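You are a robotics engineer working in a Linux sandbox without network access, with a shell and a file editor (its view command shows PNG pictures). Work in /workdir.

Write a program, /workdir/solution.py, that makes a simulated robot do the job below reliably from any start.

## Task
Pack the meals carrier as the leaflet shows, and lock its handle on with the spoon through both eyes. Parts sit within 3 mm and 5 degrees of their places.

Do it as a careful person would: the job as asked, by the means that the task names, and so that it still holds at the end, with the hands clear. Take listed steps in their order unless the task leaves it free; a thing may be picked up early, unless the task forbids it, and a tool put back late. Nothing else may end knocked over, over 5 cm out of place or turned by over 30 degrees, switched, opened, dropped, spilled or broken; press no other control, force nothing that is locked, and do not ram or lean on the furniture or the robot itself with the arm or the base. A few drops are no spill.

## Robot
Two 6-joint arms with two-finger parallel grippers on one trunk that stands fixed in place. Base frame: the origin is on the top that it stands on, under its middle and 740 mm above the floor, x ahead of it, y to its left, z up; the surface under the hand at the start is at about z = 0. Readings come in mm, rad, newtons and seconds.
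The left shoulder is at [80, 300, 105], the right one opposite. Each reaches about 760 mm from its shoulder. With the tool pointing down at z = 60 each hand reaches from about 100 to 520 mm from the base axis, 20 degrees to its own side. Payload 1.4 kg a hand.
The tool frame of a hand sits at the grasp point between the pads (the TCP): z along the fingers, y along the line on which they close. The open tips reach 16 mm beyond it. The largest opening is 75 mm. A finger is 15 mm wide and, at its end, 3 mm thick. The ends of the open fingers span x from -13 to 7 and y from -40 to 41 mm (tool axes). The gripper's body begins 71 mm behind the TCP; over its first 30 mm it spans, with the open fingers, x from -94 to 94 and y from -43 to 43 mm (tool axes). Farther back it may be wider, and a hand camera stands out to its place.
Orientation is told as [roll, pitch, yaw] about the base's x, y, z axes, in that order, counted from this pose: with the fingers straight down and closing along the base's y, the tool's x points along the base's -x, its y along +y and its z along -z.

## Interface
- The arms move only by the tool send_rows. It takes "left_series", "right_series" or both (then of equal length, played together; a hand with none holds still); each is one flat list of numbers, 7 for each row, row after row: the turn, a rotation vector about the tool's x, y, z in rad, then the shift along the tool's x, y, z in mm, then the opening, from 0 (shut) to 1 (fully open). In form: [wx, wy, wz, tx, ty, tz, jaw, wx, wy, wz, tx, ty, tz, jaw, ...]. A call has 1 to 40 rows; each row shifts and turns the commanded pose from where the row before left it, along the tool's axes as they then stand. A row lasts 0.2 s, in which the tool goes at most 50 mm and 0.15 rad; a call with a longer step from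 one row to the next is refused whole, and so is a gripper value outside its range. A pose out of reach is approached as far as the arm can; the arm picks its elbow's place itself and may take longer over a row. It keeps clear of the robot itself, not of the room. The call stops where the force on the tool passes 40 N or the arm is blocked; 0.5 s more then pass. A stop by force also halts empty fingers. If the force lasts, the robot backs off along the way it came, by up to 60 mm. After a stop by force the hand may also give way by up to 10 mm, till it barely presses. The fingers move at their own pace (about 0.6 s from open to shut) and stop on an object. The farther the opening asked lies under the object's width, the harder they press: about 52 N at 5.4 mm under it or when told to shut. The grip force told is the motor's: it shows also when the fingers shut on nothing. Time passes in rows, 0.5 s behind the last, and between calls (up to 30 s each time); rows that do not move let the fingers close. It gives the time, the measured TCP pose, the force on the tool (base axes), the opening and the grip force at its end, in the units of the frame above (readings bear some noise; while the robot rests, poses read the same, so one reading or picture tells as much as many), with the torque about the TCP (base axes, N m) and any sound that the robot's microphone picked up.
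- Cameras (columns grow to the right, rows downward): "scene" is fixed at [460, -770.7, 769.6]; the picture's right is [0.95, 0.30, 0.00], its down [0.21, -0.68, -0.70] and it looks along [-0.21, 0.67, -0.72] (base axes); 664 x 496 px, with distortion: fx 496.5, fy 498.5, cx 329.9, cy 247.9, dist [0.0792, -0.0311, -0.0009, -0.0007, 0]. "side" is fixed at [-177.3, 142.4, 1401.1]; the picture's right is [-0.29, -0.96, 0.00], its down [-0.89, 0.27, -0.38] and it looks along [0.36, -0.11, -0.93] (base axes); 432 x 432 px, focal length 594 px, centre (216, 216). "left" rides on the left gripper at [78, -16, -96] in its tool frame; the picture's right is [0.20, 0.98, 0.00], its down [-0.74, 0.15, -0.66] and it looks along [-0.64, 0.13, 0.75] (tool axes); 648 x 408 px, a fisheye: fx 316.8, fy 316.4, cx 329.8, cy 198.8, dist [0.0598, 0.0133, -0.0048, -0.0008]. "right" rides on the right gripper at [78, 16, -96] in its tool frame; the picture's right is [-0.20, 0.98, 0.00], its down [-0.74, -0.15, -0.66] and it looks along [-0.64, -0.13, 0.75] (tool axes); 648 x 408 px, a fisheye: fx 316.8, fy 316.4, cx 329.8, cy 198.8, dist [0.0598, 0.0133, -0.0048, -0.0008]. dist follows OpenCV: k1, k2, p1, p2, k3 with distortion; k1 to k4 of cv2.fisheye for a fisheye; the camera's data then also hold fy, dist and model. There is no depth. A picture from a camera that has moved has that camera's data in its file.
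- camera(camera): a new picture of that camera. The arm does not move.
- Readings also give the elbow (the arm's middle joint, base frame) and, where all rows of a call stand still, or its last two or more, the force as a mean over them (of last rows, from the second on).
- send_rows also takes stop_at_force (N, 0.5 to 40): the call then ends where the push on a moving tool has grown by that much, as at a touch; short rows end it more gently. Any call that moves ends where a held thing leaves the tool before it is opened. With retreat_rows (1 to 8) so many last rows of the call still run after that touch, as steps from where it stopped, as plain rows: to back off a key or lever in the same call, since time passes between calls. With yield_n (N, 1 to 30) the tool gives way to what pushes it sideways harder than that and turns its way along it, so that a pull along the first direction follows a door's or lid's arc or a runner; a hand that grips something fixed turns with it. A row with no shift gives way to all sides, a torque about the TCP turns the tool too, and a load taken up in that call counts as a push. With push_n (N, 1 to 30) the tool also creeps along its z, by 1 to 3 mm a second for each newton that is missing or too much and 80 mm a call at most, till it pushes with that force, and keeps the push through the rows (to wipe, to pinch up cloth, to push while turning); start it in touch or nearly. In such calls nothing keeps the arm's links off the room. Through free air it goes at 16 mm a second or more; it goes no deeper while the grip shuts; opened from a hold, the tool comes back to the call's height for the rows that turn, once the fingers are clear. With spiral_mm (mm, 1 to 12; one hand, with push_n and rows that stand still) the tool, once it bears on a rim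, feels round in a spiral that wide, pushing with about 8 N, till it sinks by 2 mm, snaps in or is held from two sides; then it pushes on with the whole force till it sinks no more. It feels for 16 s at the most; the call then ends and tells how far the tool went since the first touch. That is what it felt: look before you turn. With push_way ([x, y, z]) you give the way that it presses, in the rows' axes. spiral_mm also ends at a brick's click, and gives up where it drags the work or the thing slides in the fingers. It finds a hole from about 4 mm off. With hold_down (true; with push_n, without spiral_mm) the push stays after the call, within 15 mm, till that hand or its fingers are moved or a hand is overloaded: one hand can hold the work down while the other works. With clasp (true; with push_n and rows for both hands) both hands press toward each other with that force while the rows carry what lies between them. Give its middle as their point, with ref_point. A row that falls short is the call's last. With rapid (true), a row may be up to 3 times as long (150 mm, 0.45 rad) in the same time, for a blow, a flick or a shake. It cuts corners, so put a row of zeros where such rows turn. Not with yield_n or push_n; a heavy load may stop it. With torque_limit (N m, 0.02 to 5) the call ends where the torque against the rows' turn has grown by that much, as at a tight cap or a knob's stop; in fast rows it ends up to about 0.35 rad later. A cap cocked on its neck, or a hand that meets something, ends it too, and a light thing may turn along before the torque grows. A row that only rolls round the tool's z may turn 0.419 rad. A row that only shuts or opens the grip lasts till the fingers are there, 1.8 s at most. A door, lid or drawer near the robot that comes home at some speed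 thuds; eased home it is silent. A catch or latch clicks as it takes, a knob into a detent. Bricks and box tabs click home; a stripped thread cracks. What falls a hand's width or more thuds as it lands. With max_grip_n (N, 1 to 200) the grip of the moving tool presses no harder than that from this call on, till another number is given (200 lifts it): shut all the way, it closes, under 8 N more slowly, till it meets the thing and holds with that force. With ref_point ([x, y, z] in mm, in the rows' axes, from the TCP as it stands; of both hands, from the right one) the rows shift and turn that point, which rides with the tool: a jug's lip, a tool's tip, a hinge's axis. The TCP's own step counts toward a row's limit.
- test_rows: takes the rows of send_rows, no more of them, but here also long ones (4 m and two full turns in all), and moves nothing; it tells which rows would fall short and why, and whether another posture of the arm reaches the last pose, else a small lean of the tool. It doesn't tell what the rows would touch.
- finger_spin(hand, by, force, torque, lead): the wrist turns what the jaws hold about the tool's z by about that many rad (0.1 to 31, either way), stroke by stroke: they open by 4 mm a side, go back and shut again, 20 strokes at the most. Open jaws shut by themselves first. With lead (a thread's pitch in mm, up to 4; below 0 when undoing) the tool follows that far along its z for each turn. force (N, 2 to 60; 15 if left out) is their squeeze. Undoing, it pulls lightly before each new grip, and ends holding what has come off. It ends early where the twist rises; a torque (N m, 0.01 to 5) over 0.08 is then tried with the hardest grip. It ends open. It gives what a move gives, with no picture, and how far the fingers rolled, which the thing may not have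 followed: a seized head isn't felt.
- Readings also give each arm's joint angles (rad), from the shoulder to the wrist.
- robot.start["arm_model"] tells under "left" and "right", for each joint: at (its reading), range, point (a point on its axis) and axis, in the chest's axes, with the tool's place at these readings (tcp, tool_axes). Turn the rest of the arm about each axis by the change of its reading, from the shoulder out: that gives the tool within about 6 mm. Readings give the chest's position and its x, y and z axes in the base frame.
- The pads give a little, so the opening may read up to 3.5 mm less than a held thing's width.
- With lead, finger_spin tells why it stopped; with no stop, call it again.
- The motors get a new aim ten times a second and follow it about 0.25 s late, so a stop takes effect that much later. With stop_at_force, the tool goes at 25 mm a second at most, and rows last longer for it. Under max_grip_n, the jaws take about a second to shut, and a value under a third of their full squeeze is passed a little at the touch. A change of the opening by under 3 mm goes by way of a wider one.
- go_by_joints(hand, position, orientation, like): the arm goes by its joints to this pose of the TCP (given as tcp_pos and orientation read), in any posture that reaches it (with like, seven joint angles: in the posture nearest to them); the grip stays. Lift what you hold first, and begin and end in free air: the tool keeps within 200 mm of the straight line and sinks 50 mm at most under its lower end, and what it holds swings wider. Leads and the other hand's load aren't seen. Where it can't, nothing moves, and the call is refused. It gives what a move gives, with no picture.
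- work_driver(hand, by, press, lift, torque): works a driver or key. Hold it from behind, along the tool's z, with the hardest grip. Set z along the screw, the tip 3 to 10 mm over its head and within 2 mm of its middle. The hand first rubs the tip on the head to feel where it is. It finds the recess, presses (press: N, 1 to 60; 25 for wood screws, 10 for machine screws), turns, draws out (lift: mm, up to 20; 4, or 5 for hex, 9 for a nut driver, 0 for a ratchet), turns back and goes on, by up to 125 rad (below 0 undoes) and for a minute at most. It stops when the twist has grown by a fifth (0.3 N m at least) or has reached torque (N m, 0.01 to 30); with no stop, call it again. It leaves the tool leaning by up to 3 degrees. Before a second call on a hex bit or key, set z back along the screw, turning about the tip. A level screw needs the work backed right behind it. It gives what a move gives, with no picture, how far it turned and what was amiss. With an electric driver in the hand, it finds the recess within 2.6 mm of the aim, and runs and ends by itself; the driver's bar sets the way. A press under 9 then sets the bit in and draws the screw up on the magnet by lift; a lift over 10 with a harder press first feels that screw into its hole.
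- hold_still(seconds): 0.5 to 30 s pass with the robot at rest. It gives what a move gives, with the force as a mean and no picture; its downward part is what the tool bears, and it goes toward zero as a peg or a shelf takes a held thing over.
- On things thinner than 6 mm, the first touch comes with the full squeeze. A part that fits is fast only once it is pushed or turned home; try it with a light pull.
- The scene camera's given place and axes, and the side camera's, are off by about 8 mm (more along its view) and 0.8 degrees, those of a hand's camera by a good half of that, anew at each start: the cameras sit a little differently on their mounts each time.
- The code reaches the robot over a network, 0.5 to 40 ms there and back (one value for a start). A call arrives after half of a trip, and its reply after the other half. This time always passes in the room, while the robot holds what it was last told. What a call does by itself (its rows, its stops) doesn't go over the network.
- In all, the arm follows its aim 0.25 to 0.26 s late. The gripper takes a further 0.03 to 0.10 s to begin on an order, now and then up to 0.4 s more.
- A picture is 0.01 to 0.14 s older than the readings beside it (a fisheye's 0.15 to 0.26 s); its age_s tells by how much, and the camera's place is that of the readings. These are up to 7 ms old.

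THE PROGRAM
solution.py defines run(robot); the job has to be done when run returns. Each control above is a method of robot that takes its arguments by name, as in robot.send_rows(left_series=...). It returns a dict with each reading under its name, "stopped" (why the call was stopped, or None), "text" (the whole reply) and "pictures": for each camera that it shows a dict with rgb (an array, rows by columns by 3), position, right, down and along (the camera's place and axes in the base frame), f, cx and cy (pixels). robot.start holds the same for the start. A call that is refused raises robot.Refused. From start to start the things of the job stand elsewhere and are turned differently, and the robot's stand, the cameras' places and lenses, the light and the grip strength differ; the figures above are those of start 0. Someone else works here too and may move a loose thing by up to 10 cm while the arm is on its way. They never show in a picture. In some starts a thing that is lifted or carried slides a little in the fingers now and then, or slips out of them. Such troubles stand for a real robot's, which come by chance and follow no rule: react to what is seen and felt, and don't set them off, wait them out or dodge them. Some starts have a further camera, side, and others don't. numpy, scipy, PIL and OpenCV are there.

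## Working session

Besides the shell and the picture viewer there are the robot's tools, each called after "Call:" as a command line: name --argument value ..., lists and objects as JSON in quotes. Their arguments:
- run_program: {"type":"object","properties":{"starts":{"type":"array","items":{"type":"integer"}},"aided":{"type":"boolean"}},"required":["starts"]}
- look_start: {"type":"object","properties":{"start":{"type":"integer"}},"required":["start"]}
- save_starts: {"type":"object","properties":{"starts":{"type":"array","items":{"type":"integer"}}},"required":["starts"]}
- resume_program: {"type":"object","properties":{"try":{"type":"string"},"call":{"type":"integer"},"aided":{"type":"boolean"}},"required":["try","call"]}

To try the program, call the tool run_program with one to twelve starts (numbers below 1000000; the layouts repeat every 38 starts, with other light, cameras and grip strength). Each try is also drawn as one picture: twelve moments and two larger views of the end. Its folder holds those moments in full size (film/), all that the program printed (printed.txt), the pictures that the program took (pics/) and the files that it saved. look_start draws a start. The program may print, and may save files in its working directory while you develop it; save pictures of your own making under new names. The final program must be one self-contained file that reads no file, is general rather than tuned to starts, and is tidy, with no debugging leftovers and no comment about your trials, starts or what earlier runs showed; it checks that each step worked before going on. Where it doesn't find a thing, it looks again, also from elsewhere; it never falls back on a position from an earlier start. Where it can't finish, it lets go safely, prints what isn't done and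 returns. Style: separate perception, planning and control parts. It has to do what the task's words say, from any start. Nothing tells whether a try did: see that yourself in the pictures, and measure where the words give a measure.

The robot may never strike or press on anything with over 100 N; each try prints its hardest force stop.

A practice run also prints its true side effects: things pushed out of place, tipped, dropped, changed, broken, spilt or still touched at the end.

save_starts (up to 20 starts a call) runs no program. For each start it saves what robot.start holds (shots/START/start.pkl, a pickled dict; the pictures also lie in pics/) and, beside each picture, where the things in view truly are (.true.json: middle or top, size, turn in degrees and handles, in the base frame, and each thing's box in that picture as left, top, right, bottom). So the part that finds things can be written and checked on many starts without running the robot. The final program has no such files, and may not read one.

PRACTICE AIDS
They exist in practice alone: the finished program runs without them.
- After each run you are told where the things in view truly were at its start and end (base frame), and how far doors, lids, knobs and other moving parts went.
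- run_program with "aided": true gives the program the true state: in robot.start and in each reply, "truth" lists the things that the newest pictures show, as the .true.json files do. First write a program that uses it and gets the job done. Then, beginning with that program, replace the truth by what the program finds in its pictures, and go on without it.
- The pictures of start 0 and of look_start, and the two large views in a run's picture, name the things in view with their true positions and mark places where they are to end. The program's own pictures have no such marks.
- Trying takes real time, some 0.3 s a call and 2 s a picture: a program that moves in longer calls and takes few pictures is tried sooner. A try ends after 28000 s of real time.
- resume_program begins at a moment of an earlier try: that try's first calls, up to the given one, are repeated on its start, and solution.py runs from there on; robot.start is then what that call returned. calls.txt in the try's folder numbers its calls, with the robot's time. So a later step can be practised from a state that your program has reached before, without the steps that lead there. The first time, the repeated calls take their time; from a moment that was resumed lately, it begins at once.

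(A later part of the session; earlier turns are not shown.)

```bash
cd /workdir && cat src/10_geometry.py src/20_models.py
```

```text
"""Packs the meals carrier as its leaflet shows, and locks the handle on with the spoon.

The leaflet's order, into the frame: rice, dal, curry, the empty tin, the pickle cup in its middle,
the lid, the handle, and the spoon through both eyes.

Perception  Edge models of the parts are fitted to the hand cameras' pictures. One Kalman filter holds
            the parts' poses together with the errors of the soft arms and of the cameras' mounts.
Planning    Chooses where the frame stands, the hand and the grasp for each part, free paths, and the
            places from which the idle hand watches the working one.
Control     Goes into tight places in short, checked steps, and only when the pictures show that it is
            in line. After a setback it backs out, looks again and goes on from what it sees.
"""

import contextlib
import copy
import functools
import itertools
from collections import namedtuple

import cv2
import numpy as np
from scipy.spatial import ConvexHull
from scipy.spatial.distance import cdist
from scipy.spatial.transform import Rotation

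# =============================================================================
# Geometry and kinematics (mm, rad; poses are 4 x 4, twists are shift then turn)
# =============================================================================

HANDS = ("left", "right")
SIDE = {"left": 1, "right": -1}
OTHER = {"left": "right", "right": "left"}
UP = np.array([0.0, 0.0, 1.0])
FINGERS_DOWN = np.diag([-1.0, 1.0, -1.0])
JOINT_LOW = np.array([-2.583, -1.536, 0.035, -1.536, 0.035, -2.059])
JOINT_HIGH = np.array([3.019, 2.059, 3.054, 1.536, 3.107, 2.059])
FULL_GAP = 75.0


def rot(vector):
    return cv2.Rodrigues(np.asarray(vector, float))[0]


def rotvec(R):
    return cv2.Rodrigues(np.ascontiguousarray(R, float))[0].ravel()


def rot_x(a):
    c, s = np.cos(a), np.sin(a)
    return np.array([[1, 0, 0], [0, c, -s], [0, s, c]])


def rot_y(a):
    c, s = np.cos(a), np.sin(a)
    return np.array([[c, 0, s], [0, 1, 0], [-s, 0, c]])


def rot_z(a):
    c, s = np.cos(a), np.sin(a)
    return np.array([[c, -s, 0], [s, c, 0], [0, 0, 1]])


def pose(R=None, p=(0, 0, 0)):
    T = np.eye(4)
    if R is not None:
        T[:3, :3] = R
    T[:3, 3] = p
    return T


def shift(x=0.0, y=0.0, z=0.0):
    return pose(p=(x, y, z))


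def inverse(T):
    return pose(T[:3, :3].T, -T[:3, :3].T @ T[:3, 3])


def apply(T, points):
    return np.asarray(points, float) @ T[:3, :3].T + T[:3, 3]


def unit(v):
    return v / np.maximum(np.linalg.norm(v, axis=-1, keepdims=True), 1e-12)


def wrap(angle, period=2 * np.pi):
    return (angle + period / 2) % period - period / 2


def yaw_of(T):
    return np.arctan2(T[1, 0], T[0, 0])


def tilt_of(T):
    return np.arccos(np.clip(T[2, 2], -1, 1))


def upright(T, height):
    return pose(rot_z(yaw_of(T)), (*T[:2, 3], height))


def skew(v):
    return np.array([[0, -v[2], v[1]], [v[2], 0, -v[0]], [-v[1], v[0], 0]])


def screw_matrix(turn):
    angle, K = max(np.linalg.norm(turn), 1e-4), skew(turn)
    return np.eye(3) + (1 - np.cos(angle)) / angle**2 * K + (angle - np.sin(angle)) / angle**3 * K @ K


def exp_twist(twist):
    return pose(rot(twist[3:]), screw_matrix(twist[3:]) @ twist[:3])


def log_pose(T):
    turn = rotvec(T[:3, :3])
    return np.r_[np.linalg.solve(screw_matrix(turn), T[:3, 3]), turn]


def adjoint(T):
    A = np.zeros((6, 6))
    A[:3, :3] = A[3:, 3:] = T[:3, :3]
    A[:3, 3:] = skew(T[:3, 3]) @ T[:3, :3]
    return A


def gap_between(A, B):
    """Distance and angle between two poses."""
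    cosine = (np.sum(A[:3, :3] * B[:3, :3]) - 1) / 2
    return np.linalg.norm(A[:3, 3] - B[:3, 3]), np.arccos(np.clip(cosine, -1, 1))


def blend(A, B, t):
    R = A[:3, :3] @ rot(t * rotvec(A[:3, :3].T @ B[:3, :3]))
    return pose(R, A[:3, 3] + t * (B[:3, 3] - A[:3, 3]))


def straight(A, B, step, turn=0.1):
    """Poses along the straight way from A (left out) to B."""
    distance, angle = gap_between(A, B)
    count = max(1, int(np.ceil(max(distance / step, angle / turn))))
    return [blend(A, B, k / count) for k in range(1, count + 1)]


def arm_base(hand):
    return np.array([60.0, 300.0 * SIDE[hand], 105.0])


def link_poses(hand, q):
    """Poses of the six links and of the tool."""
    s = SIDE[hand]
    steps = (
        pose(rot_z(-s * q[0]), arm_base(hand)),
        pose(rot_y(q[1]), (20, 0, 0)),
        pose(rot_y(q[2]), (0, 0, 264)),
        pose(rot_y(q[3]), (-60, 0, 245)),
        pose(rot_x(-s * (q[4] - np.pi / 2)), (0, 0, 74)),
        pose(rot_z(-s * q[5])),
        shift(44, 0, 166.3),
    )
    return list(itertools.accumulate(steps, np.matmul))


def tool_pose(hand, q):
    return link_poses(hand, q)[-1]


def joint_twists(hand, q):
    """Base-frame twist of the tool for a unit turn of each joint (6 x 6)."""
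    s, links = SIDE[hand], link_poses(hand, q)
    columns = zip(links, (2, 1, 1, 1, 0, 2), (-s, 1, 1, 1, -s, -s))
    axes = np.array([T[:3, k] * sign for T, k, sign in columns])
    origins = np.array([T[:3, 3] for T in links[:6]])
    return np.hstack([np.cross(origins, axes), axes]).T


def solve_joints(hand, T):
    """Elbow-up joint angles of a tool pose, limits unchecked; None beyond the arm's length."""
    s = SIDE[hand]
    wrist = apply(T, (-44, 0, -166.3)) - arm_base(hand)
    swing = np.arctan2(wrist[1], wrist[0])
    R = rot_z(-swing) @ T[:3, :3]
    lean = -np.arcsin(np.clip(R[1, 2], -1, 1))
    pitch = np.arctan2(R[0, 2], R[2, 2]) % (2 * np.pi)
    roll = yaw_of(rot_x(-lean) @ rot_y(-pitch) @ R)
    out = np.hypot(wrist[0], wrist[1]) - 20 - 74 * np.sin(pitch)
    up = wrist[2] - 74 * np.cos(pitch)
    upper, fore = 264.0, np.hypot(60, 245)
    cosine = (out**2 + up**2 - upper**2 - fore**2) / (2 * upper * fore)
    if abs(cosine) > 0.99:
        return None
    bend = np.arccos(cosine)
    shoulder = np.arctan2(out, up) - np.arctan2(fore * np.sin(bend), upper + fore * cosine)
    elbow = bend + np.arctan2(60, 245)
    return np.array([-s * swing, shoulder, elbow, pitch - shoulder - elbow, np.pi / 2 - s * lean, -s * roll])


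def joint_margin(q):
    """How far a posture is from a joint's limit, a stretched elbow or a wrist right over the shoulder."""
    if q is None:
        return -1.0
    upper, fore, hand = np.cumsum(q[1:4])
    wrist_out = 20 + 264 * np.sin(upper) + 245 * np.sin(fore) - 60 * np.cos(fore) + 74 * np.sin(hand)
    return min((q - JOINT_LOW).min(), (JOINT_HIGH - q).min(), (q[2] - 0.45) / 2, (wrist_out - 40) / 300)
# =============================================================================
# Models: the shapes of the parts and of the robot
# =============================================================================

SKIN = 0.2  # solids hide this much less than they fill, so that their own edges stay in view


class Hull:
    """A convex solid."""

    def __init__(self, corners):
        planes = np.unique(ConvexHull(corners).equations.round(6), axis=0)
        self.normals, self.offsets = planes[:, :3].T, planes[:, 3]

    def distance(self, points):
        return (points @ self.normals + self.offsets).max(-1)

    def hides(self, points, eye):
        rate = (eye - points) @ self.normals + 1e-9
        t = -(points @ self.normals + self.offsets + SKIN) / rate
        return np.where(rate < 0, t, 0).max(1, initial=0) < np.where(rate > 0, t, 1).min(1, initial=1)


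class Box(Hull):
    def __init__(self, xs, ys, zs):
        corners = np.array(list(itertools.product(xs, ys, zs)), float)
        super().__init__(corners)
        self.middle, self.half = corners.mean(0), np.ptp(corners, axis=0) / 2

    def distance(self, points):
        excess = np.abs(points - self.middle) - self.half
        return np.linalg.norm(np.maximum(excess, 0), axis=-1) + np.minimum(excess.max(-1), 0)


class Tube:
    """An upright tube, or a full cylinder if it has no bore."""

    def __init__(self, radius, bottom, top, bore=-np.inf):
        self.radius, self.bottom, self.top, self.bore = radius, bottom, top, bore

    def distance(self, points):
        r, z = np.hypot(points[..., 0], points[..., 1]), points[..., 2]
        a, b = np.maximum(r - self.radius, self.bore - r), np.maximum(z - self.top, self.bottom - z)
        return np.hypot(np.maximum(a, 0), np.maximum(b, 0)) + np.minimum(np.maximum(a, b), 0)

    def hides(self, points, eye):
        ray = eye - points + 1e-9
        ends = (np.array([self.bottom + SKIN, self.top - SKIN]) - points[:, 2:]) / ray[:, 2:]
        first, last = np.clip(np.sort(ends, axis=1), 0, 1).T
        nearest = np.clip(-(points * ray)[:, :2].sum(1) / (ray * ray)[:, :2].sum(1), first, last)
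        r = [np.linalg.norm((points + t[:, None] * ray)[:, :2], axis=1) for t in (nearest, first, last)]
        return (first < last) & (r[0] < self.radius - SKIN) & (np.maximum(r[1], r[2]) > self.bore + SKIN)


class Shape:
    """A rigid thing: edge points with tangents, the solids that fill it, and its footprint's radius."""

    def __init__(self, edges, solids, radius, symmetry=0.0):
        edges = np.vstack(edges)
        self.points, self.tangents = edges[:, :3], edges[:, 3:]
        self.solids, self.radius = solids, radius
        self.symmetry = symmetry  # the least turn that leaves it looking the same; 0 if round

    def distance(self, points):
        return np.min([solid.distance(points) for solid in self.solids], axis=0)

    def hides(self, points, eye):
        return np.any([solid.hides(points, eye) for solid in self.solids], axis=0)

    def footprint(self, T):
        """Middle and radius of a circle on the table that covers the thing in this pose."""
        lean = T[:2, 2] * self.points[:, 2].max() / 2
        return (*(T[:2, 3] + lean), self.radius + np.linalg.norm(lean))


def ellipse(x, a, b, z, angles):
    c, s = np.cos(angles), np.sin(angles)
    return np.c_[x + a * c, b * s, z + 0 * c, unit(np.c_[-a * s, b * c, 0 * c])]


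def circle(radius, z, count):
    return ellipse(0, radius, radius, z, np.arange(count) * 2 * np.pi / count)


def polyline(corners, counts):
    """So many edge points on each side; one count more than sides closes the line."""
    corners, sides = np.array(corners, float), []
    for a, b, count in zip(corners, np.roll(corners, -1, 0), counts):
        inset = min(0.3, 1.5 / np.linalg.norm(b - a))
        t = np.linspace(inset, 1 - inset, count)[:, None]
        sides.append(np.c_[a + t * (b - a), np.tile(unit(b - a), (count, 1))])
    return np.vstack(sides)


def flat_polyline(corners, z, counts):
    return polyline([(x, y, z) for x, y in corners], counts)


def twice(edges):
    """The edges and their copy after half a turn."""
    return np.vstack([edges, edges * (-1, -1, 1, -1, -1, 1)])


TIN_RADIUS, TIN_BORE, TIN_HEIGHT, TIN_FOOT = 52.0, 49.65, 47.0, 5.5
TIN_FLOOR, FOOD_LEVEL, PICKLE_LEVEL = 5.0, 25.0, 20.0
STRAP_INSIDE, STRAP_OUTSIDE, STRAP_TOP = 57.1, 60.1, 221.0
EYE_BOTTOM, EYE_TOP = 202.0, 208.0
SPOON_TIP, SPOON_BOWL, SPOON_BOTTOM, SPOON_TOP = -104.0, 83.0, 24.0, 26.4
SPOON_LYING = pose(rot_y(-0.021), (0, 0, -21.8))  # on the bare table; its own axes are those of its rest


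def tin_shape(level):
    edges = [circle(TIN_RADIUS, TIN_HEIGHT, 72), circle(TIN_BORE, TIN_HEIGHT, 72), circle(TIN_RADIUS, TIN_FOOT, 36)]
    return Shape(edges, [Tube(TIN_RADIUS, TIN_FOOT, TIN_HEIGHT, TIN_BORE), Tube(TIN_BORE, 0, level)], TIN_RADIUS)


def frame_shape():
    edges, solids = [circle(56, 9.5, 72), circle(50.6, 9.5, 48)], [Tube(56, 0, 9.5, 50.6), Tube(56, 0, 4)]
    strap = [(-10, 10), (-10, 213), (-5, STRAP_TOP), (5, STRAP_TOP), (10, 213), (10, 10)]
    eye = [(-6.2, EYE_BOTTOM), (6.2, EYE_BOTTOM), (6.2, EYE_TOP), (-6.2, EYE_TOP)]
    for x in (STRAP_INSIDE, STRAP_OUTSIDE):
        edges.append(twice(polyline([(x, y, z) for y, z in strap], (24, 3, 3, 3, 24))))
        edges.append(twice(polyline([(x, y, z) for y, z in eye], (4, 2, 4, 2))))
    for xs in ((STRAP_INSIDE, STRAP_OUTSIDE), (-STRAP_INSIDE, -STRAP_OUTSIDE)):
        solids += [Box(xs, (-10, 10), (0, EYE_BOTTOM)), Box(xs, (-6.2, 6.2), (EYE_TOP, STRAP_TOP)),
                   Box(xs, (-10, -6.2), (0, 213)), Box(xs, (6.2, 10), (0, 213))]
    return Shape(edges, solids, 61, np.pi)


def handle_shape():
    plate = [(10, -38), (10, -16), (70, -16), (70, 16), (10, 16), (10, 38), (-10, 38)]
    slot = [(55.45, -11.4), (61.6, -11.4), (61.6, 11.4), (55.45, 11.4)]
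    edges = [twice(flat_polyline(plate, 3, (5, 14, 8, 14, 5, 4))), twice(flat_polyline(slot, 3, (2, 5, 2, 5)))]
    solids = [Box((-70, 70), (-16, 16), (0, 3)), Box((-10, 10), (-38, 38), (0, 3)),
              Box((-8, 8), (-23, 23), (44, 60)), Box((-3, 3), (-35, 35), (48, 56)),
              Box((-3, 3), (30, 37), (0, 52)), Box((-3, 3), (-37, -30), (0, 52))]
    return Shape(edges, solids, 72, np.pi)


def spoon_shape():
    shank = [(60, 4.5), (-94, 4.5), (SPOON_TIP, 1.8), (SPOON_TIP, -1.8), (-94, -4.5), (60, -4.5)]
    zs = (SPOON_BOTTOM, SPOON_TOP)
    edges = [flat_polyline(shank, z, (24, 3, 2, 3, 24)) for z in zs]
    edges += [polyline([(SPOON_TIP, y, z) for z in zs], [2]) for y in (-1.8, 1.8)]
    edges.append(ellipse(SPOON_BOWL, 21, 14.5, 26.6, np.linspace(-2.75, 2.75, 52)))
    solids = [Hull([(x, y, z) for x, y in shank for z in zs]), Box((64, 102), (-13, 13), zs)]
    return Shape(edges, solids, 104, 2 * np.pi)


def rest_shape():
    top = flat_polyline([(47, -20), (57, -20), (57, 20), (47, 20)], SPOON_BOTTOM, (3, 8, 3, 8))
    base = flat_polyline([(60, -20), (60, 20), (-60, 20)], 5, (8, 24))
    solids = [Box((-60, 60), (-20, 20), (0, 5)), Box((47, 57), (-20, 20), (0, SPOON_BOTTOM)),
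              Box((-57, -47), (-20, 20), (0, SPOON_BOTTOM))]
    return Shape([twice(top), twice(base)], solids, 64, np.pi)


def leaflet_shape():
    face = [(-210.4, -96, 5), (210.4, -96, 5), (210.4, 54, 266), (-210.4, 54, 266)]
    stand = [(x, y, 0) for x in (-210.4, 210.4) for y in (-96, 96)]
    return Shape([polyline(face, (50, 40, 50, 40))], [Hull(face + stand)], 232, 2 * np.pi)


SHAPES = {
    "frame": frame_shape(),
    "rice tin": tin_shape(FOOD_LEVEL),
    "dal tin": tin_shape(FOOD_LEVEL),
    "curry tin": tin_shape(FOOD_LEVEL),
    "empty tin": tin_shape(TIN_FLOOR),
    "cup": Shape([circle(23.8, 27, 52), circle(22.9, 27, 52), circle(23.2, 0, 44)],
                 [Tube(23.8, 0, 27, 22.9), Tube(23.8, 0, PICKLE_LEVEL)], 24),
    "lid": Shape([circle(53.4, 7.5, 80), circle(18, 24, 28)], [Tube(53.4, 4, 7.5), Tube(18, 0, 24)], 54),
    "handle": handle_shape(),
    "spoon": spoon_shape(),
    "rest": rest_shape(),
    "leaflet": leaflet_shape(),
}
TINS = ("rice tin", "dal tin", "curry tin", "empty tin")
PACKING_ORDER = TINS + ("cup", "lid", "handle", "spoon")
PARTS = ("frame",) + PACKING_ORDER
WEIGHT = {"frame": 2.4, "rice tin": 2.2, "dal tin": 2.2, "curry tin": 2.2, "empty tin": 0.7,
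          "cup": 0.5, "lid": 0.8, "handle": 0.7, "spoon": 0.3}  # N

STIFFNESS = 1000.0 * np.array([80, 80, 80, 10, 10, 10])  # of the joints, N mm / rad
MAST = Shape([circle(48, 45, 8)], [Tube(54, 0, 140), Tube(34, 0, 1500)], 54)
ARM_FOOT = Shape([circle(36, 68, 8)], [Box((-36, 36), (-100, 100), (0, 68))], 107)

# A finger in tool axes, y counted from its pad.
FINGER_OUTLINE = [(8.24, 19.1, -46.15), (8.36, 9.76, -24.15), (8.04, 6.06, -14.15), (8.16, 4.29, -4.15),
                  (8.21, 1.41, 11.35), (7.6, -1.17, 11.35), (-2.66, -1.25, 11.35), (-16.61, -1.15, -4.15),
                  (-34.87, 0.16, -24.15), (-47.55, 1.0, -38.15)]
# Its cross-sections: z, back and front x, thickness.
FINGER_SECTIONS = np.array([(-66, -90, 10, 25), (-50, -88, 10, 24), (-44, -62, 9, 20), (-36, -47, 9, 16),
                            (-22, -35, 9, 11), (-10, -24, 8, 7), (0, -15, 8, 5), (7, -12, 8, 4), (14, -9, 8, 4)])
FINGER = Hull([(x, y, z) for z, back, front, thick in FINGER_SECTIONS
               for x in (back - 1, front + 1.5) for y in (-2.5, thick + 1)])
RAIL = Box((-96, 8), (-48, 48), (-88, -66))


def finger_edges():
    edges = polyline(FINGER_OUTLINE, (8, 4, 4, 5, 3, 4, 6, 6, 4)) + (0, FULL_GAP / 2, 0, 0, 0, 0)
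    edges = np.vstack([edges, edges * (1, -1, 1, 1, -1, 1)])
    return edges[:, :3], edges[:, 3:]


def gripper_hides(points, eye, gap):
    """Which points, in tool axes, the fingers and their rail hide from an eye."""
    hidden = RAIL.hides(points, eye)
    for mirror in ((1, 1, 1), (1, -1, 1)):
        hidden |= FINGER.hides(points * mirror - (0, gap / 2, 0), eye * mirror - (0, gap / 2, 0))
    return hidden


def sag(hand, q, name, local):
    """How far the soft joints give under a part that has this pose in the tool's axes."""
    centre, weight = apply(tool_pose(hand, q) @ local, (0, 0, 20)), -WEIGHT[name] * UP
    return np.r_[weight, np.cross(centre, weight)] @ joint_twists(hand, q) / STIFFNESS


def camera_mount(hand):
    s = SIDE[hand]
    axes = [[0.2029 * s, 0.9792, 0], [-0.7386, 0.1531 * s, -0.6565], [-0.6428, 0.1332 * s, 0.7544]]
    return pose(rot(rotvec(np.transpose(axes))), (78.2, -16.2 * s, -96.7))


# Balls are rows of x, y, z and radius.
FINGER_BALLS = np.array([(x, thick / 2, z, thick / 2) for z, back, front, thick in FINGER_SECTIONS
                         for x in np.linspace(back + thick / 2, front - thick / 2, 4)])
LINK_BALLS = (
    np.array([(0, 0, -60, 50), (20, 0, 0, 50)]),
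    np.array([(0, 0, z, 36) for z in (55, 100, 145, 190)] + [(0, 0, 230, 44), (0, 0, 264, 48)]),
    np.array([(-50, 0, 40, 46)] + [(-60, 0, z, 36) for z in (80, 120, 160, 200)] + [(-60, 0, 245, 44)]),
    np.array([(-50, 0, 25, 34), (-45, 0, 74, 36), (-80, 0, 74, 36)]),
    np.array([(0, 0, 0, 38), (0, 0, 35, 33), (0, 0, 60, 32)]),
)
RAIL_BALLS = np.array([(x, y, -78, 9) for x in np.linspace(-87, -7, 7) for y in np.linspace(-36, 36, 6)])
CAMERA_BALLS = np.array([(86, -18, -106, 22)] + [(x, -0.18 * (x + 15), -111, 8) for x in range(-10, 70, 12)])


def moved_balls(T, balls):
    return np.concatenate([apply(T, balls[:, :3]), balls[:, 3:]], axis=1)


def finger_balls(tool, gaps):
    balls = np.vstack([FINGER_BALLS + (0, gap / 2, 0, 0) for gap in gaps])
    return moved_balls(tool, np.vstack([balls, balls * (1, -1, 1, 1)]))


def palm_balls(hand, tool):
    return moved_balls(tool, np.vstack([RAIL_BALLS, CAMERA_BALLS * (1, SIDE[hand], 1, 1)]))


def link_balls(links):
    return np.vstack([moved_balls(T, balls) for T, balls in zip(links, LINK_BALLS)])


def balls_hide(balls, points, eye):
    ray, centres = points - eye, balls[:, :3] - eye
    length = np.linalg.norm(ray, axis=1, keepdims=True)
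    ahead = ray @ centres.T / length
    t = np.clip(ahead, 0, length)
    return ((centres**2).sum(1) - 2 * t * ahead + t**2 < balls[:, 3] ** 2).any(1)
```

```bash
cd /workdir && cat src/30_pictures.py src/40_belief.py src/42_sight.py
```

```text
# =============================================================================
# Perception: pictures and the fit of a shape to their edges
# =============================================================================

EDGE_BINS = 12
GLOW = 0.7  # pixels by which a bright face overlaps a black one


class Picture:
    """One camera image, with its lens and its edge maps."""

    def __init__(self, data):
        self.rgb = np.ascontiguousarray(data["rgb"])
        self.height, self.width = self.rgb.shape[:2]
        self.focal = np.array([data["f"], data.get("fy", data["f"])])
        self.centre = np.array([data["cx"], data["cy"]]) - 0.5
        self.dist = data.get("dist")
        self.fisheye = data.get("model") == "fisheye"
        mix = np.array([[0.33, 0.34, 0.33], [-1.0, 1.3, -0.3], [0.4, 0.3, -0.7]], np.float32)
        self.tones = cv2.transform(self.rgb.astype(np.float32), mix)

    def project(self, points):
        """Pixels of points given in the camera's axes."""
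        xy, z = points[..., :2], points[..., 2:]
        if self.fisheye:
            r = np.maximum(np.linalg.norm(xy, axis=-1, keepdims=True), 1e-9)
            angle = np.minimum(np.arctan2(r, z), 1.7)
            a, (k1, k2, k3, k4) = angle**2, self.dist[:4]
            xy = xy / r * angle * (1 + a * (k1 + a * (k2 + a * (k3 + a * k4))))
        else:
            xy = np.clip(xy / np.maximum(z, 1.0), -1.2, 1.2)
            if self.dist is not None:
                k1, k2, p1, p2, k3 = self.dist
                x, y = xy[..., 0], xy[..., 1]
                a = x * x + y * y
                k = 1 + a * (k1 + a * (k2 + a * k3))
                xy = np.stack([x * k + 2 * p1 * x * y + p2 * (a + 2 * x * x),
                               y * k + 2 * p2 * x * y + p1 * (a + 2 * y * y)], -1)
        return xy * self.focal + self.centre

    def contains(self, pixels, border=4):
        u, v = pixels[..., 0], pixels[..., 1]
        return (u > border) & (u < self.width - 1 - border) & (v > border) & (v < self.height - 1 - border)

    def sample(self, image, pixels):
        return cv2.remap(image, pixels.astype(np.float32), None, cv2.INTER_LINEAR,
                         borderMode=cv2.BORDER_REPLICATE)

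    def colours(self, points):
        return self.sample(self.rgb, self.project(points)[None])[0].astype(float)

    def distances(self):
        """For each edge direction, the distance of every pixel to the nearest such edge, in tenths of a pixel."""
        smooth = cv2.GaussianBlur(self.tones, (0, 0), 1.0)
        gain = 100 / (cv2.GaussianBlur(self.tones[..., 0], (0, 0), 3) + 25)
        gx, gy = cv2.Sobel(smooth, -1, 1, 0), cv2.Sobel(smooth, -1, 0, 1)
        xx, yy, xy = (gx * gx).sum(2), (gy * gy).sum(2), (gx * gy).sum(2)
        angle, size = 0.5 * np.arctan2(2 * xy, xx - yy), np.sqrt(xx + yy) * gain
        edges = cv2.Canny((size * np.cos(angle)).astype(np.int16), (size * np.sin(angle)).astype(np.int16),
                          18, 34, L2gradient=True) > 0
        distances = np.full((EDGE_BINS, self.height, self.width), 255, np.uint8)
        for k in range(EDGE_BINS):
            blank = ~edges | (np.abs(wrap(angle - k * np.pi / EDGE_BINS, np.pi)) > 0.33)
            distance = cv2.distanceTransform(blank.astype(np.uint8), cv2.DIST_L2, 3)
            distances[k, 1:-1, 1:-1] = np.minimum(10 * distance[1:-1, 1:-1] + 0.5, 255)
        return distances

    def index_of(self, pixels):
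        """Places in a flat edge map; what lies outside the picture gets its blank border."""
        u = np.clip(pixels[..., 0] + 0.5, 0, self.width - 1).astype(int)
        return u + self.width * np.clip(pixels[..., 1] + 0.5, 0, self.height - 1).astype(int)

    def edge_nearness(self, index, normals, reach):
        """1 on an edge with such a normal, falling to 0 at so many pixels from it."""
        bins = np.rint(np.arctan2(normals[..., 1], normals[..., 0]) * (EDGE_BINS / np.pi)).astype(int)
        distance = self.distances.take(index + bins * self.height * self.width, mode="wrap")
        return np.maximum(0, 1 - distance * np.float32(0.1 / reach))

    def edges_across(self, pixels, normals, spread):
        """Offset along each normal of the most likely edge, its strength and its signed contrast."""
        offsets = np.arange(-7, 7.01, 0.5)
        along = normals[:, ::-1] * (1, -1)
        grid = pixels[:, None] + offsets[:, None] * normals[:, None]
        profile = sum(self.sample(self.tones, grid + k * along[:, None]) for k in (-2, -1, 0, 1, 2)) / 5
        level = profile[..., 0]
        slope = np.linalg.norm(profile[:, 2:] - profile[:, :-2], axis=2)
        slope = (slope[:, :-2] + 2 * slope[:, 1:-1] + slope[:, 2:]) / 4
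        before, here, after = slope[:, :-2], slope[:, 1:-1], slope[:, 2:]
        peak = (here > before) & (here >= after)
        place = offsets[3:-3] + 0.25 * (after - before) / np.maximum(2 * here - before - after, 1e-6) * peak
        strength = here * 100 / (level.mean(1, keepdims=True) + 25)
        merit = np.where(peak, np.log(np.clip(strength - 2.0, 1e-3, 25)) - 0.5 * (place / spread) ** 2, -1e9)
        rows, best = np.arange(len(pixels)), merit.argmax(1)
        low, high = level[rows, best + 1], level[rows, best + 5]
        return place[rows, best], strength[rows, best] * peak[rows, best], (high - low) / (high + low + 10)


class Outline:
    """A shape's edge points as one picture shows them, with their change under a twist of the shape."""

    def __init__(self, picture, seen_pose, points, tangents):
        R, inside = seen_pose[:3, :3], apply(seen_pose, points)
        self.pixels = picture.project(inside)
        by_shift = np.stack([picture.project(inside + 0.01 * R[:, k]) - self.pixels for k in range(3)], -1) * 100
        self.flow = np.concatenate([by_shift, np.cross(points[:, None], by_shift)], -1)
        self.normals = unit(np.einsum("nij,nj->ni", by_shift, tangents))[:, ::-1] * (1, -1)
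        self.across = np.einsum("ni,nij->nj", self.normals, self.flow)


class Fit:
    """A shape matched to a picture's edges, starting from a Gaussian belief about its pose."""

    def __init__(self, picture, expected, covariance, visible_edges, rng):
        self.picture, self.expected, self.visible_edges = picture, expected, visible_edges
        values, vectors = np.linalg.eigh(covariance)
        self.root = vectors * np.sqrt(np.maximum(values, 1e-14))
        self.support, self.merit = 0.0, -np.inf  # the share of edge points that are met, and that less the surprise
        self.count = 0  # DEV
        self.points, self.tangents = visible_edges(expected)
        if len(self.points) >= 16:
            for start in self._coarse_starts(rng):
                self._refine(start)

    def _pose_at(self, z):
        return self.expected @ exp_twist(self.root @ z)

    def _coarse_starts(self, rng):
        """Promising poses, in units of the belief's spread, by an annealed random search."""
        stride = max(1, len(self.points) // 90)
        points, tangents = self.points[::stride], self.tangents[::stride]

        def search(mean, root, count):
            outline = Outline(self.picture, self._pose_at(mean), points, tangents)
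            flow = outline.flow @ self.root
            reach = np.sqrt(np.mean(np.sum((flow @ root) ** 2, axis=(1, 2))))
            steps = rng.standard_normal((count, 6)) @ root.T
            pixels = outline.pixels + (steps @ flow.reshape(-1, 6).T).reshape(count, -1, 2)
            index = self.picture.index_of(pixels)
            score = self.picture.edge_nearness(index, outline.normals, np.clip(0.4 * reach, 2.5, 9)).mean(1)
            return mean + steps[np.argsort(0.004 * np.sum((mean + steps) ** 2, 1) - score)], flow, reach

        starts = [np.zeros(6)]
        if search(starts[0], np.eye(6), 1)[2] < 1.2:
            return starts
        ranked, flow, reach = search(starts[0], 1.3 * np.eye(6), 3000)
        for _ in range(3):
            mean, root = ranked[0], 0.45 * np.eye(6)
            apart = np.linalg.norm((ranked - mean) @ flow.reshape(-1, 6).T, axis=1) / np.sqrt(len(flow))
            ranked = ranked[apart > 0.4 * reach]
            for _ in range(5):
                elite, _, left = search(mean, root, 300)
                mean = elite[:12].mean(0)
                root = np.linalg.cholesky(np.cov(elite[:24].T) + 0.12 * root @ root.T)
                if left < 2.0:
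                    break
            starts.append(mean)
        return starts

    def _refine(self, z):
        """Robust Gauss-Newton steps; the result is kept if it is the best so far."""
        points, tangents = self.visible_edges(self._pose_at(z)) if z.any() else (self.points, self.tangents)
        if len(points) < 16:
            return
        glow = GLOW
        share = min(1.0, 30 / len(points)) / 0.35**2
        for spread in (2.0, 1.5, 1.1, 0.9, 0.8, 0.7):
            outline = Outline(self.picture, self._pose_at(z), points, tangents)
            offset, strength, contrast = self.picture.edges_across(outline.pixels, outline.normals, spread)
            trust = np.clip((strength - 2.0) / 5.0, 0, 1)
            weight = share * trust * np.maximum(0, 1 - ((offset + glow * contrast) / (2 * spread)) ** 2) ** 2
            # Bright faces look a little larger than they are: that glow is a seventh unknown.
            J = np.c_[outline.across @ self.root, -contrast]
            target = offset + J[:, :6] @ z
            prior = np.diag([1, 1, 1, 1, 1, 1, 6.0])
            solution = np.linalg.solve(J.T * weight @ J + prior, J.T * weight @ target + prior[6] * GLOW)
            z, glow = solution[:6], solution[6]
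        residual = target - J @ solution
        hits = np.clip(strength - 2.0, 0, 1.5) / 1.5 * np.exp(-0.5 * (residual / 0.7) ** 2)
        support = hits.sum() / max(len(points), 0.8 * len(self.points))
        merit = support - 0.004 * z @ z
        if merit > self.merit:
            J = np.c_[outline.across, -contrast]
            A, b = J.T * weight @ J, J.T * weight @ target
            A[6, 6] += prior[6, 6]
            b[6] += prior[6, 6] * GLOW
            self.information = A[:6, :6] - np.outer(A[:6, 6], A[6, :6]) / A[6, 6]
            self.pull = b[:6] - A[:6, 6] * b[6] / A[6, 6]
            self.support, self.merit = support, merit
            self.surprise, self.pose, self.count = np.linalg.norm(z), self._pose_at(z), len(points)  # DEV
            self.dbg = (points, outline, offset, residual, weight / share, contrast, glow, hits)  # DEV


# =============================================================================
# Perception: one Kalman filter over the arms' errors, the cameras and the parts
# =============================================================================

LINK_MASSES = ((0.15, (0, 0, 0)), (1.47, (0, 0, 130)), (0.98, (-54, 0, 121)),
               (0.47, (0, 0, 60)), (0.40, (0, 0, 36)), (0.70, (0, 0, 80)))
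# A joint is off its reading by an offset, by flex and play under its load, and by slack that comes and goes.
ERROR_MEAN = 1e-3 * np.array([[0] * 6, [0, 0.45, 0.45, 3, 3, 3], [0, 0, 0, 1.8, 1.8, 0], [0] * 6]).ravel()
SLACK = 1e-3 * np.array([2, 2.2, 2.2, 4, 4, 4])
ERROR_SPREAD = np.r_[1e-3 * np.array([6, 6, 12, 45, 45, 45, 0, 0.5, 0.5, 3, 3, 0, 0, 1, 1, 1.5, 1.5, 0]), SLACK]
MOUNT_SPREAD = (2.7, 2.7, 4.8, 0.005, 0.005, 0.005)

# The bounds of free travel, and by how much more an arm may be off while it is not gauged.
Room = namedtuple("Room", "right left far slop")
UNSEEN_ROOM = Room(right=-430, left=430, far=550, slop=20)


def on_table(shift_spread, turn_spread=0.0):
    """The spread of something that can only slide and turn on its support."""
    return shift_spread, shift_spread, 0.0, 0.0, 0.0, turn_spread


def error_terms(hand, q):
    """The matrix that turns an arm's error parameters into joint angles."""
    links, twists, torque = link_poses(hand, q), joint_twists(hand, q), np.zeros(6)
    for k, (mass, centre) in enumerate(LINK_MASSES):
        weight = -9.81 * mass * UP
        torque[:k + 1] += (np.r_[weight, np.cross(apply(links[k], centre), weight)] @ twists)[:k + 1] / 1000
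    return np.hstack([np.eye(6), np.diag(torque), np.diag(np.tanh(torque / 0.05)), np.eye(6)])


class Belief:
    """A tree of uncertain poses with their joint covariance. The root, None, is the table."""

    def __init__(self, readings):
        self.parent, self.local, self.slot = {}, {}, {}
        self.covariance = np.zeros((0, 0))
        self.errors = {hand: ERROR_MEAN.copy() for hand in HANDS}
        self.joints = {hand: q for hand, (q, _) in readings.items()}
        self.gap, self.terms = {}, {}
        self.room = UNSEEN_ROOM
        self.tried = []  # hands and postures at which the step under way has been tried
        for hand in HANDS:
            self.parent.update({hand + " base": None, hand: hand + " base", hand + " camera": hand})
            self.local.update({hand + " base": pose(), hand + " camera": camera_mount(hand)})
        self.doubt_all()
        self.track(readings)

    def doubt_all(self):
        """Keep the estimates, but trust them no more than before the first picture."""
        for name in self.things:
            self._reset(name, on_table(5, 0.03 if SHAPES[name].symmetry else 0))
        for hand in HANDS:
            base = hand + " base"
            self._reset(base, (3, 3, 3, 0.005, 0.005, 0.005))
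            self._reset(hand, ERROR_SPREAD)
            self._reset(hand + " camera", MOUNT_SPREAD)
            # An arm is zeroed in the middle of its work space: there the offsets hardly displace the tool.
            middle = np.array([400, 300 * SIDE[hand], 110.0])
            twists = joint_twists(hand, solve_joints(hand, pose(FINGERS_DOWN, middle)))
            rows = np.zeros((6, len(self.covariance)))
            rows[:, self.slot[base]] = adjoint(pose(p=middle))
            rows[:3, self.slot[hand][:6]] = -(adjoint(pose(p=-middle)) @ twists)[:3]
            self._substitute(self.slot[base], rows)

    def _reset(self, name, spread):
        if name not in self.slot:
            self.slot[name] = len(self.covariance) + np.arange(len(spread))
            self.covariance = np.pad(self.covariance, (0, len(spread)))
        self.covariance[self.slot[name]] = self.covariance[:, self.slot[name]] = 0
        self.loosen(name, spread)

    def _substitute(self, slot, rows):
        change = np.eye(len(self.covariance))
        change[slot] = rows
        self.covariance = change @ self.covariance @ change.T

    def put(self, name, local, spread, parent=None):
        """Forget what was known of a thing and believe it here, in its parent's axes."""
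        self.parent[name], self.local[name] = parent, local
        self._reset(name, spread)

    def forget(self, name):
        """Count a thing as missing; its last pose on the table stays as a hint."""
        if name in self.things:
            self.local[name] = self.pose(name)
            del self.parent[name]

    def loosen(self, name, spread, axes=None):
        """Admit that a thing may have moved; the spread is told in its own axes, or in others given in them."""
        noise = np.diag(np.square(spread))
        if axes is not None:
            noise = adjoint(axes) @ noise @ adjoint(axes).T
        self.covariance[np.ix_(self.slot[name], self.slot[name])] += noise

    def attach(self, name, parent):
        """From now on the thing moves with another parent."""
        self.local[name], rows = self.relation(parent, name)
        self.parent[name] = parent
        self._substitute(self.slot[name], rows)

    def stand(self, name, height):
        """Take it that a thing stands upright at this height in its parent's axes."""
        T, H = self.relation(self.parent[name], name)
        information = np.diag([0, 0, 1e2, 1e6, 1e6, 0])
        self.absorb(H, information, information @ log_pose(inverse(T) @ upright(T, height)), 0)

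    def track(self, readings):
        """Take new joint and jaw readings; motion renews the joints' slack."""
        for hand, (q, gap) in readings.items():
            moved = np.abs(q - self.joints[hand])
            kept, slack = np.exp(-moved / 0.15 - moved.max() / 0.6), self.slot[hand][-6:]
            self.errors[hand][-6:] *= kept
            self.covariance[slack] *= kept[:, None]
            self.covariance[:, slack] *= kept
            self.covariance[slack, slack] += (1 - kept**2) * SLACK**2
            self.joints[hand], self.gap[hand], self.terms[hand] = q, gap, error_terms(hand, q)

    def open_room(self):
        """The work place reaches an arm's length to each side of the parts as first found, and wherever one gets to."""
        ys = np.array([self.pose(name)[1, 3] for name in PARTS if name in self.things])
        sides = [self.room.right, self.room.left, ys.min() - 80, ys.max() + 80]
        if self.room == UNSEEN_ROOM:
            sides += [ys.mean() - 615, ys.mean() + 540]
        self.room = Room(right=min(sides), left=max(sides), far=740, slop=0)

    def imagine(self, **joints):
        """A copy to plan with, in which the named arms have other postures."""
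        other = copy.copy(self)
        other.parent, other.local, other.gap = dict(self.parent), dict(self.local), dict(self.gap)
        other.joints = {**self.joints, **joints}
        return other

    def with_thing(self, name, local, parent=None):
        """A copy to plan with, in which a thing is elsewhere."""
        other = self.imagine()
        other.parent[name], other.local[name] = parent, local
        return other

    @property
    def readings(self):
        return {hand: (self.joints[hand], self.gap[hand]) for hand in HANDS}

    @property
    def things(self):
        return [name for name in SHAPES if self.parent.get(name, name) in (None, *self.parent)]

    @property
    def missing(self):
        return [name for name in SHAPES if name not in self.parent]

    @property
    def askew(self):
        """The parts, but for the spoon, that lean, lie or stand on something else."""
        return [name for name in PARTS[:-1] if self.parent.get(name, name) is None
                and (tilt_of(self.local[name]) > 0.09 or self.local[name][2, 3] > 6)]

    def held_by(self, hand):
        return next((name for name in self.things if self.parent[name] == hand), None)

    def bias(self, hand):
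        return self.terms[hand] @ self.errors[hand]

    def links(self, hand, q):
        """True poses of the links and the tool when the joints read q."""
        return [self.local[hand + " base"] @ T for T in link_poses(hand, q + self.bias(hand))]

    def joints_for(self, hand, tool):
        """The joint readings at which the tool truly has this pose, or None."""
        q = solve_joints(hand, inverse(self.local[hand + " base"]) @ tool)
        return None if q is None else q - self.bias(hand)

    def pose(self, name):
        if name is None:
            return pose()
        if name in HANDS:
            return self.links(name, self.joints[name])[-1]
        return self.pose(self.parent[name]) @ self.local[name]

    def _jacobian(self, name):
        J = np.zeros((6, len(self.covariance)))
        while name is not None:
            if name in HANDS:
                twists = joint_twists(name, self.joints[name] + self.bias(name))
                J[:, self.slot[name]] = adjoint(self.local[name + " base"]) @ twists @ self.terms[name]
            else:
                J[:, self.slot[name]] = adjoint(self.pose(name))
            name = self.parent[name]
        return J

    def relation(self, viewer, name):
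        """A thing's pose in the viewer's axes, and how the state's errors twist it in its own."""
        T = self.pose(name)
        return inverse(self.pose(viewer)) @ T, adjoint(inverse(T)) @ (self._jacobian(name) - self._jacobian(viewer))

    def absorb(self, H, information, pull, noise):
        """Update by evidence about the twist H x, given in information form."""
        cross = self.covariance @ H.T
        gain = cross @ np.linalg.inv(np.eye(6) + information @ (H @ cross + noise))
        step = gain @ pull
        self.covariance -= gain @ information @ cross.T
        self.covariance = (self.covariance + self.covariance.T) / 2
        for name, slot in self.slot.items():
            if name in HANDS:
                self.errors[name] += step[slot]
            else:
                self.local[name] = self.local[name] @ exp_twist(step[slot])


# =============================================================================
# Perception: what a hand camera's picture adds to the belief
# =============================================================================

View = namedtuple("View", "hand picture readings")
GOOD_SUPPORT, LEAST_POINTS = 0.5, 24
RNG = np.random.default_rng(0)


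def in_view(belief, hand, picture, points, but=()):
    """Which points, given in a hand camera's axes, its picture shows; the things named hide none."""
    camera = belief.pose(hand + " camera")
    world, eye = apply(camera, points), camera[:3, 3]
    shown = picture.contains(picture.project(points)) & (points[:, 2] > 10) & ~MAST.hides(world, eye)
    for arm in HANDS:
        links = belief.links(arm, belief.joints[arm])
        to_tool = inverse(links[-1])
        shown &= ~gripper_hides(apply(to_tool, world), apply(to_tool, eye), belief.gap[arm])
        shown &= ~balls_hide(link_balls(links), world, eye)
        if arm != hand:
            shown &= ~balls_hide(palm_balls(arm, links[-1]), world, eye)
    for name in belief.things:
        if name not in but:
            to_thing = inverse(belief.pose(name))
            shown[shown] = ~SHAPES[name].hides(apply(to_thing, world[shown]), apply(to_thing, eye))
    return shown


def visible_edges(belief, hand, picture, name, seen_pose):
    shape = SHAPES[name]
    shown = in_view(belief, hand, picture, apply(seen_pose, shape.points), [name])
    shown &= ~shape.hides(shape.points, inverse(seen_pose)[:3, 3])
    return shape.points[shown], shape.tangents[shown]


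def fit_noise(name):
    """How far a fit may be off, however sharp it looks. The thin spoon tells next to nothing of its roll."""
    roll = adjoint(shift(z=(SPOON_BOTTOM + SPOON_TOP) / 2))[:, 3] * (0.1 if name == "spoon" else 0)
    return np.diag(np.square([0.15, 0.15, 0.2, 0.002, 0.002, 0.001])) + np.outer(roll, roll)


def match(belief, view, name):
    """Fit a thing to a picture within the belief's spread."""
    expected, H = belief.relation(view.hand + " camera", name)
    fit = Fit(view.picture, expected, H @ belief.covariance @ H.T + fit_noise(name),
              lambda seen_pose: visible_edges(belief, view.hand, view.picture, name, seen_pose), RNG)
    return fit, H


def admit_disturbance(belief, name, size=1.0):
    """Allow for a slide along the pads, a shift in the frame or a nudge on the table."""
    turn = 0.1 if SHAPES[name].symmetry else 0
    if belief.parent[name] in HANDS:
        slide = [1, 0.25, 1, 0.005, 0.07, 0.005] if name == "spoon" else [3, 0.7, 3, 0.015, 0.07, 0.015]
        belief.loosen(name, size * np.array(slide), inverse(belief.local[name]))
    elif belief.parent[name] == "frame" or name in belief.askew:
        belief.loosen(name, size * np.array([4, 1, 0, 0, 0, 0.01] if name == "spoon" else [4, 4, 4, 0.07, 0.07, turn]))
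    else:
        belief.loosen(name, size * np.array(on_table(6, turn)))


def foresee_droop(belief, hold, looks):
    """Pinched at one end, the spoon slowly tips from its first hold. Expect it to go on at that rate."""
    so_far, bowl = -rotvec((inverse(hold) @ belief.local["spoon"])[:3, :3])[1], shift(SPOON_BOWL, 0, SPOON_TOP)
    step = np.clip((so_far + 0.008) / (looks + 3), 0, 0.012)
    belief.local["spoon"] = belief.local["spoon"] @ bowl @ pose(rot_y(-step)) @ inverse(bowl)


def explain(belief, views, name, disturbance):
    """Fit a thing to views in turn, allowing for a disturbance: the mean support, the fits and the new belief."""
    trial, fits = copy.deepcopy(belief), []
    admit_disturbance(trial, name, disturbance)
    for view in views:
        fit, H = match(trial, view, name)
        fit.dev = (trial.imagine(), view, name, fit, disturbance)  # DEV
        if len(fit.points) >= LEAST_POINTS:
            fits.append(fit)
            end_on = name == "spoon" and belief.parent[name] == view.hand  # weak fits mislead there
            if fit.support > GOOD_SUPPORT + 0.25 * end_on:
                trial.absorb(H, fit.information, fit.pull, fit_noise(name))
    counts = [len(fit.points) for fit in fits]
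    return np.dot([fit.support for fit in fits], counts) / max(1, sum(counts)), fits, trial


def observe(belief, views, name, loose=True):
    """Update the belief by views of one moment: True if the thing is seen, False if missing, None if unclear."""
    def best_order(size):
        explanations = (explain(belief, order, name, size) for order in itertools.permutations(views))
        return max(explanations, key=lambda entry: entry[0])

    support, fits, after = best_order(0) if belief.parent[name] in HANDS else explain(belief, views, name, 0)
    for size, enough in ((1.0, 0.88 if belief.parent[name] in HANDS else 0.75), (2.5, 0.66)):
        if loose and fits and support < enough:
            wider = best_order(size)
            chance_gain = max(0.08 if belief.parent[name] else 0.14, 12 / sum(len(fit.points) for fit in fits))
            if wider[0] > max(support + chance_gain, GOOD_SUPPORT + 0.1):
                support, fits, after = wider
    [DEV.fit(*fit.dev) for fit in fits]  # DEV
    if any(fit.support > GOOD_SUPPORT for fit in fits):
        vars(belief).update(vars(after))
        return True
    plain = min(65, 0.35 * len(SHAPES[name].points))
    return False if any(len(fit.points) > plain and np.linalg.norm(fit.expected[:3, 3]) < 500 for fit in fits) else None


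def observe_fingers(belief, view):
    """The wide open fingers show how the camera sits on its hand."""
    if view.readings[view.hand][1] < FULL_GAP - 1:
        return
    expected, H = belief.relation(view.hand + " camera", view.hand)
    noise = np.diag(np.square([0.4, 0.2, 0.4, 0.002, 0.002, 0.002]))
    fit = Fit(view.picture, expected, H @ belief.covariance @ H.T + noise, lambda _: finger_edges(), RNG)
    if fit.support > 0.7:
        belief.absorb(H, fit.information, fit.pull, noise)
```

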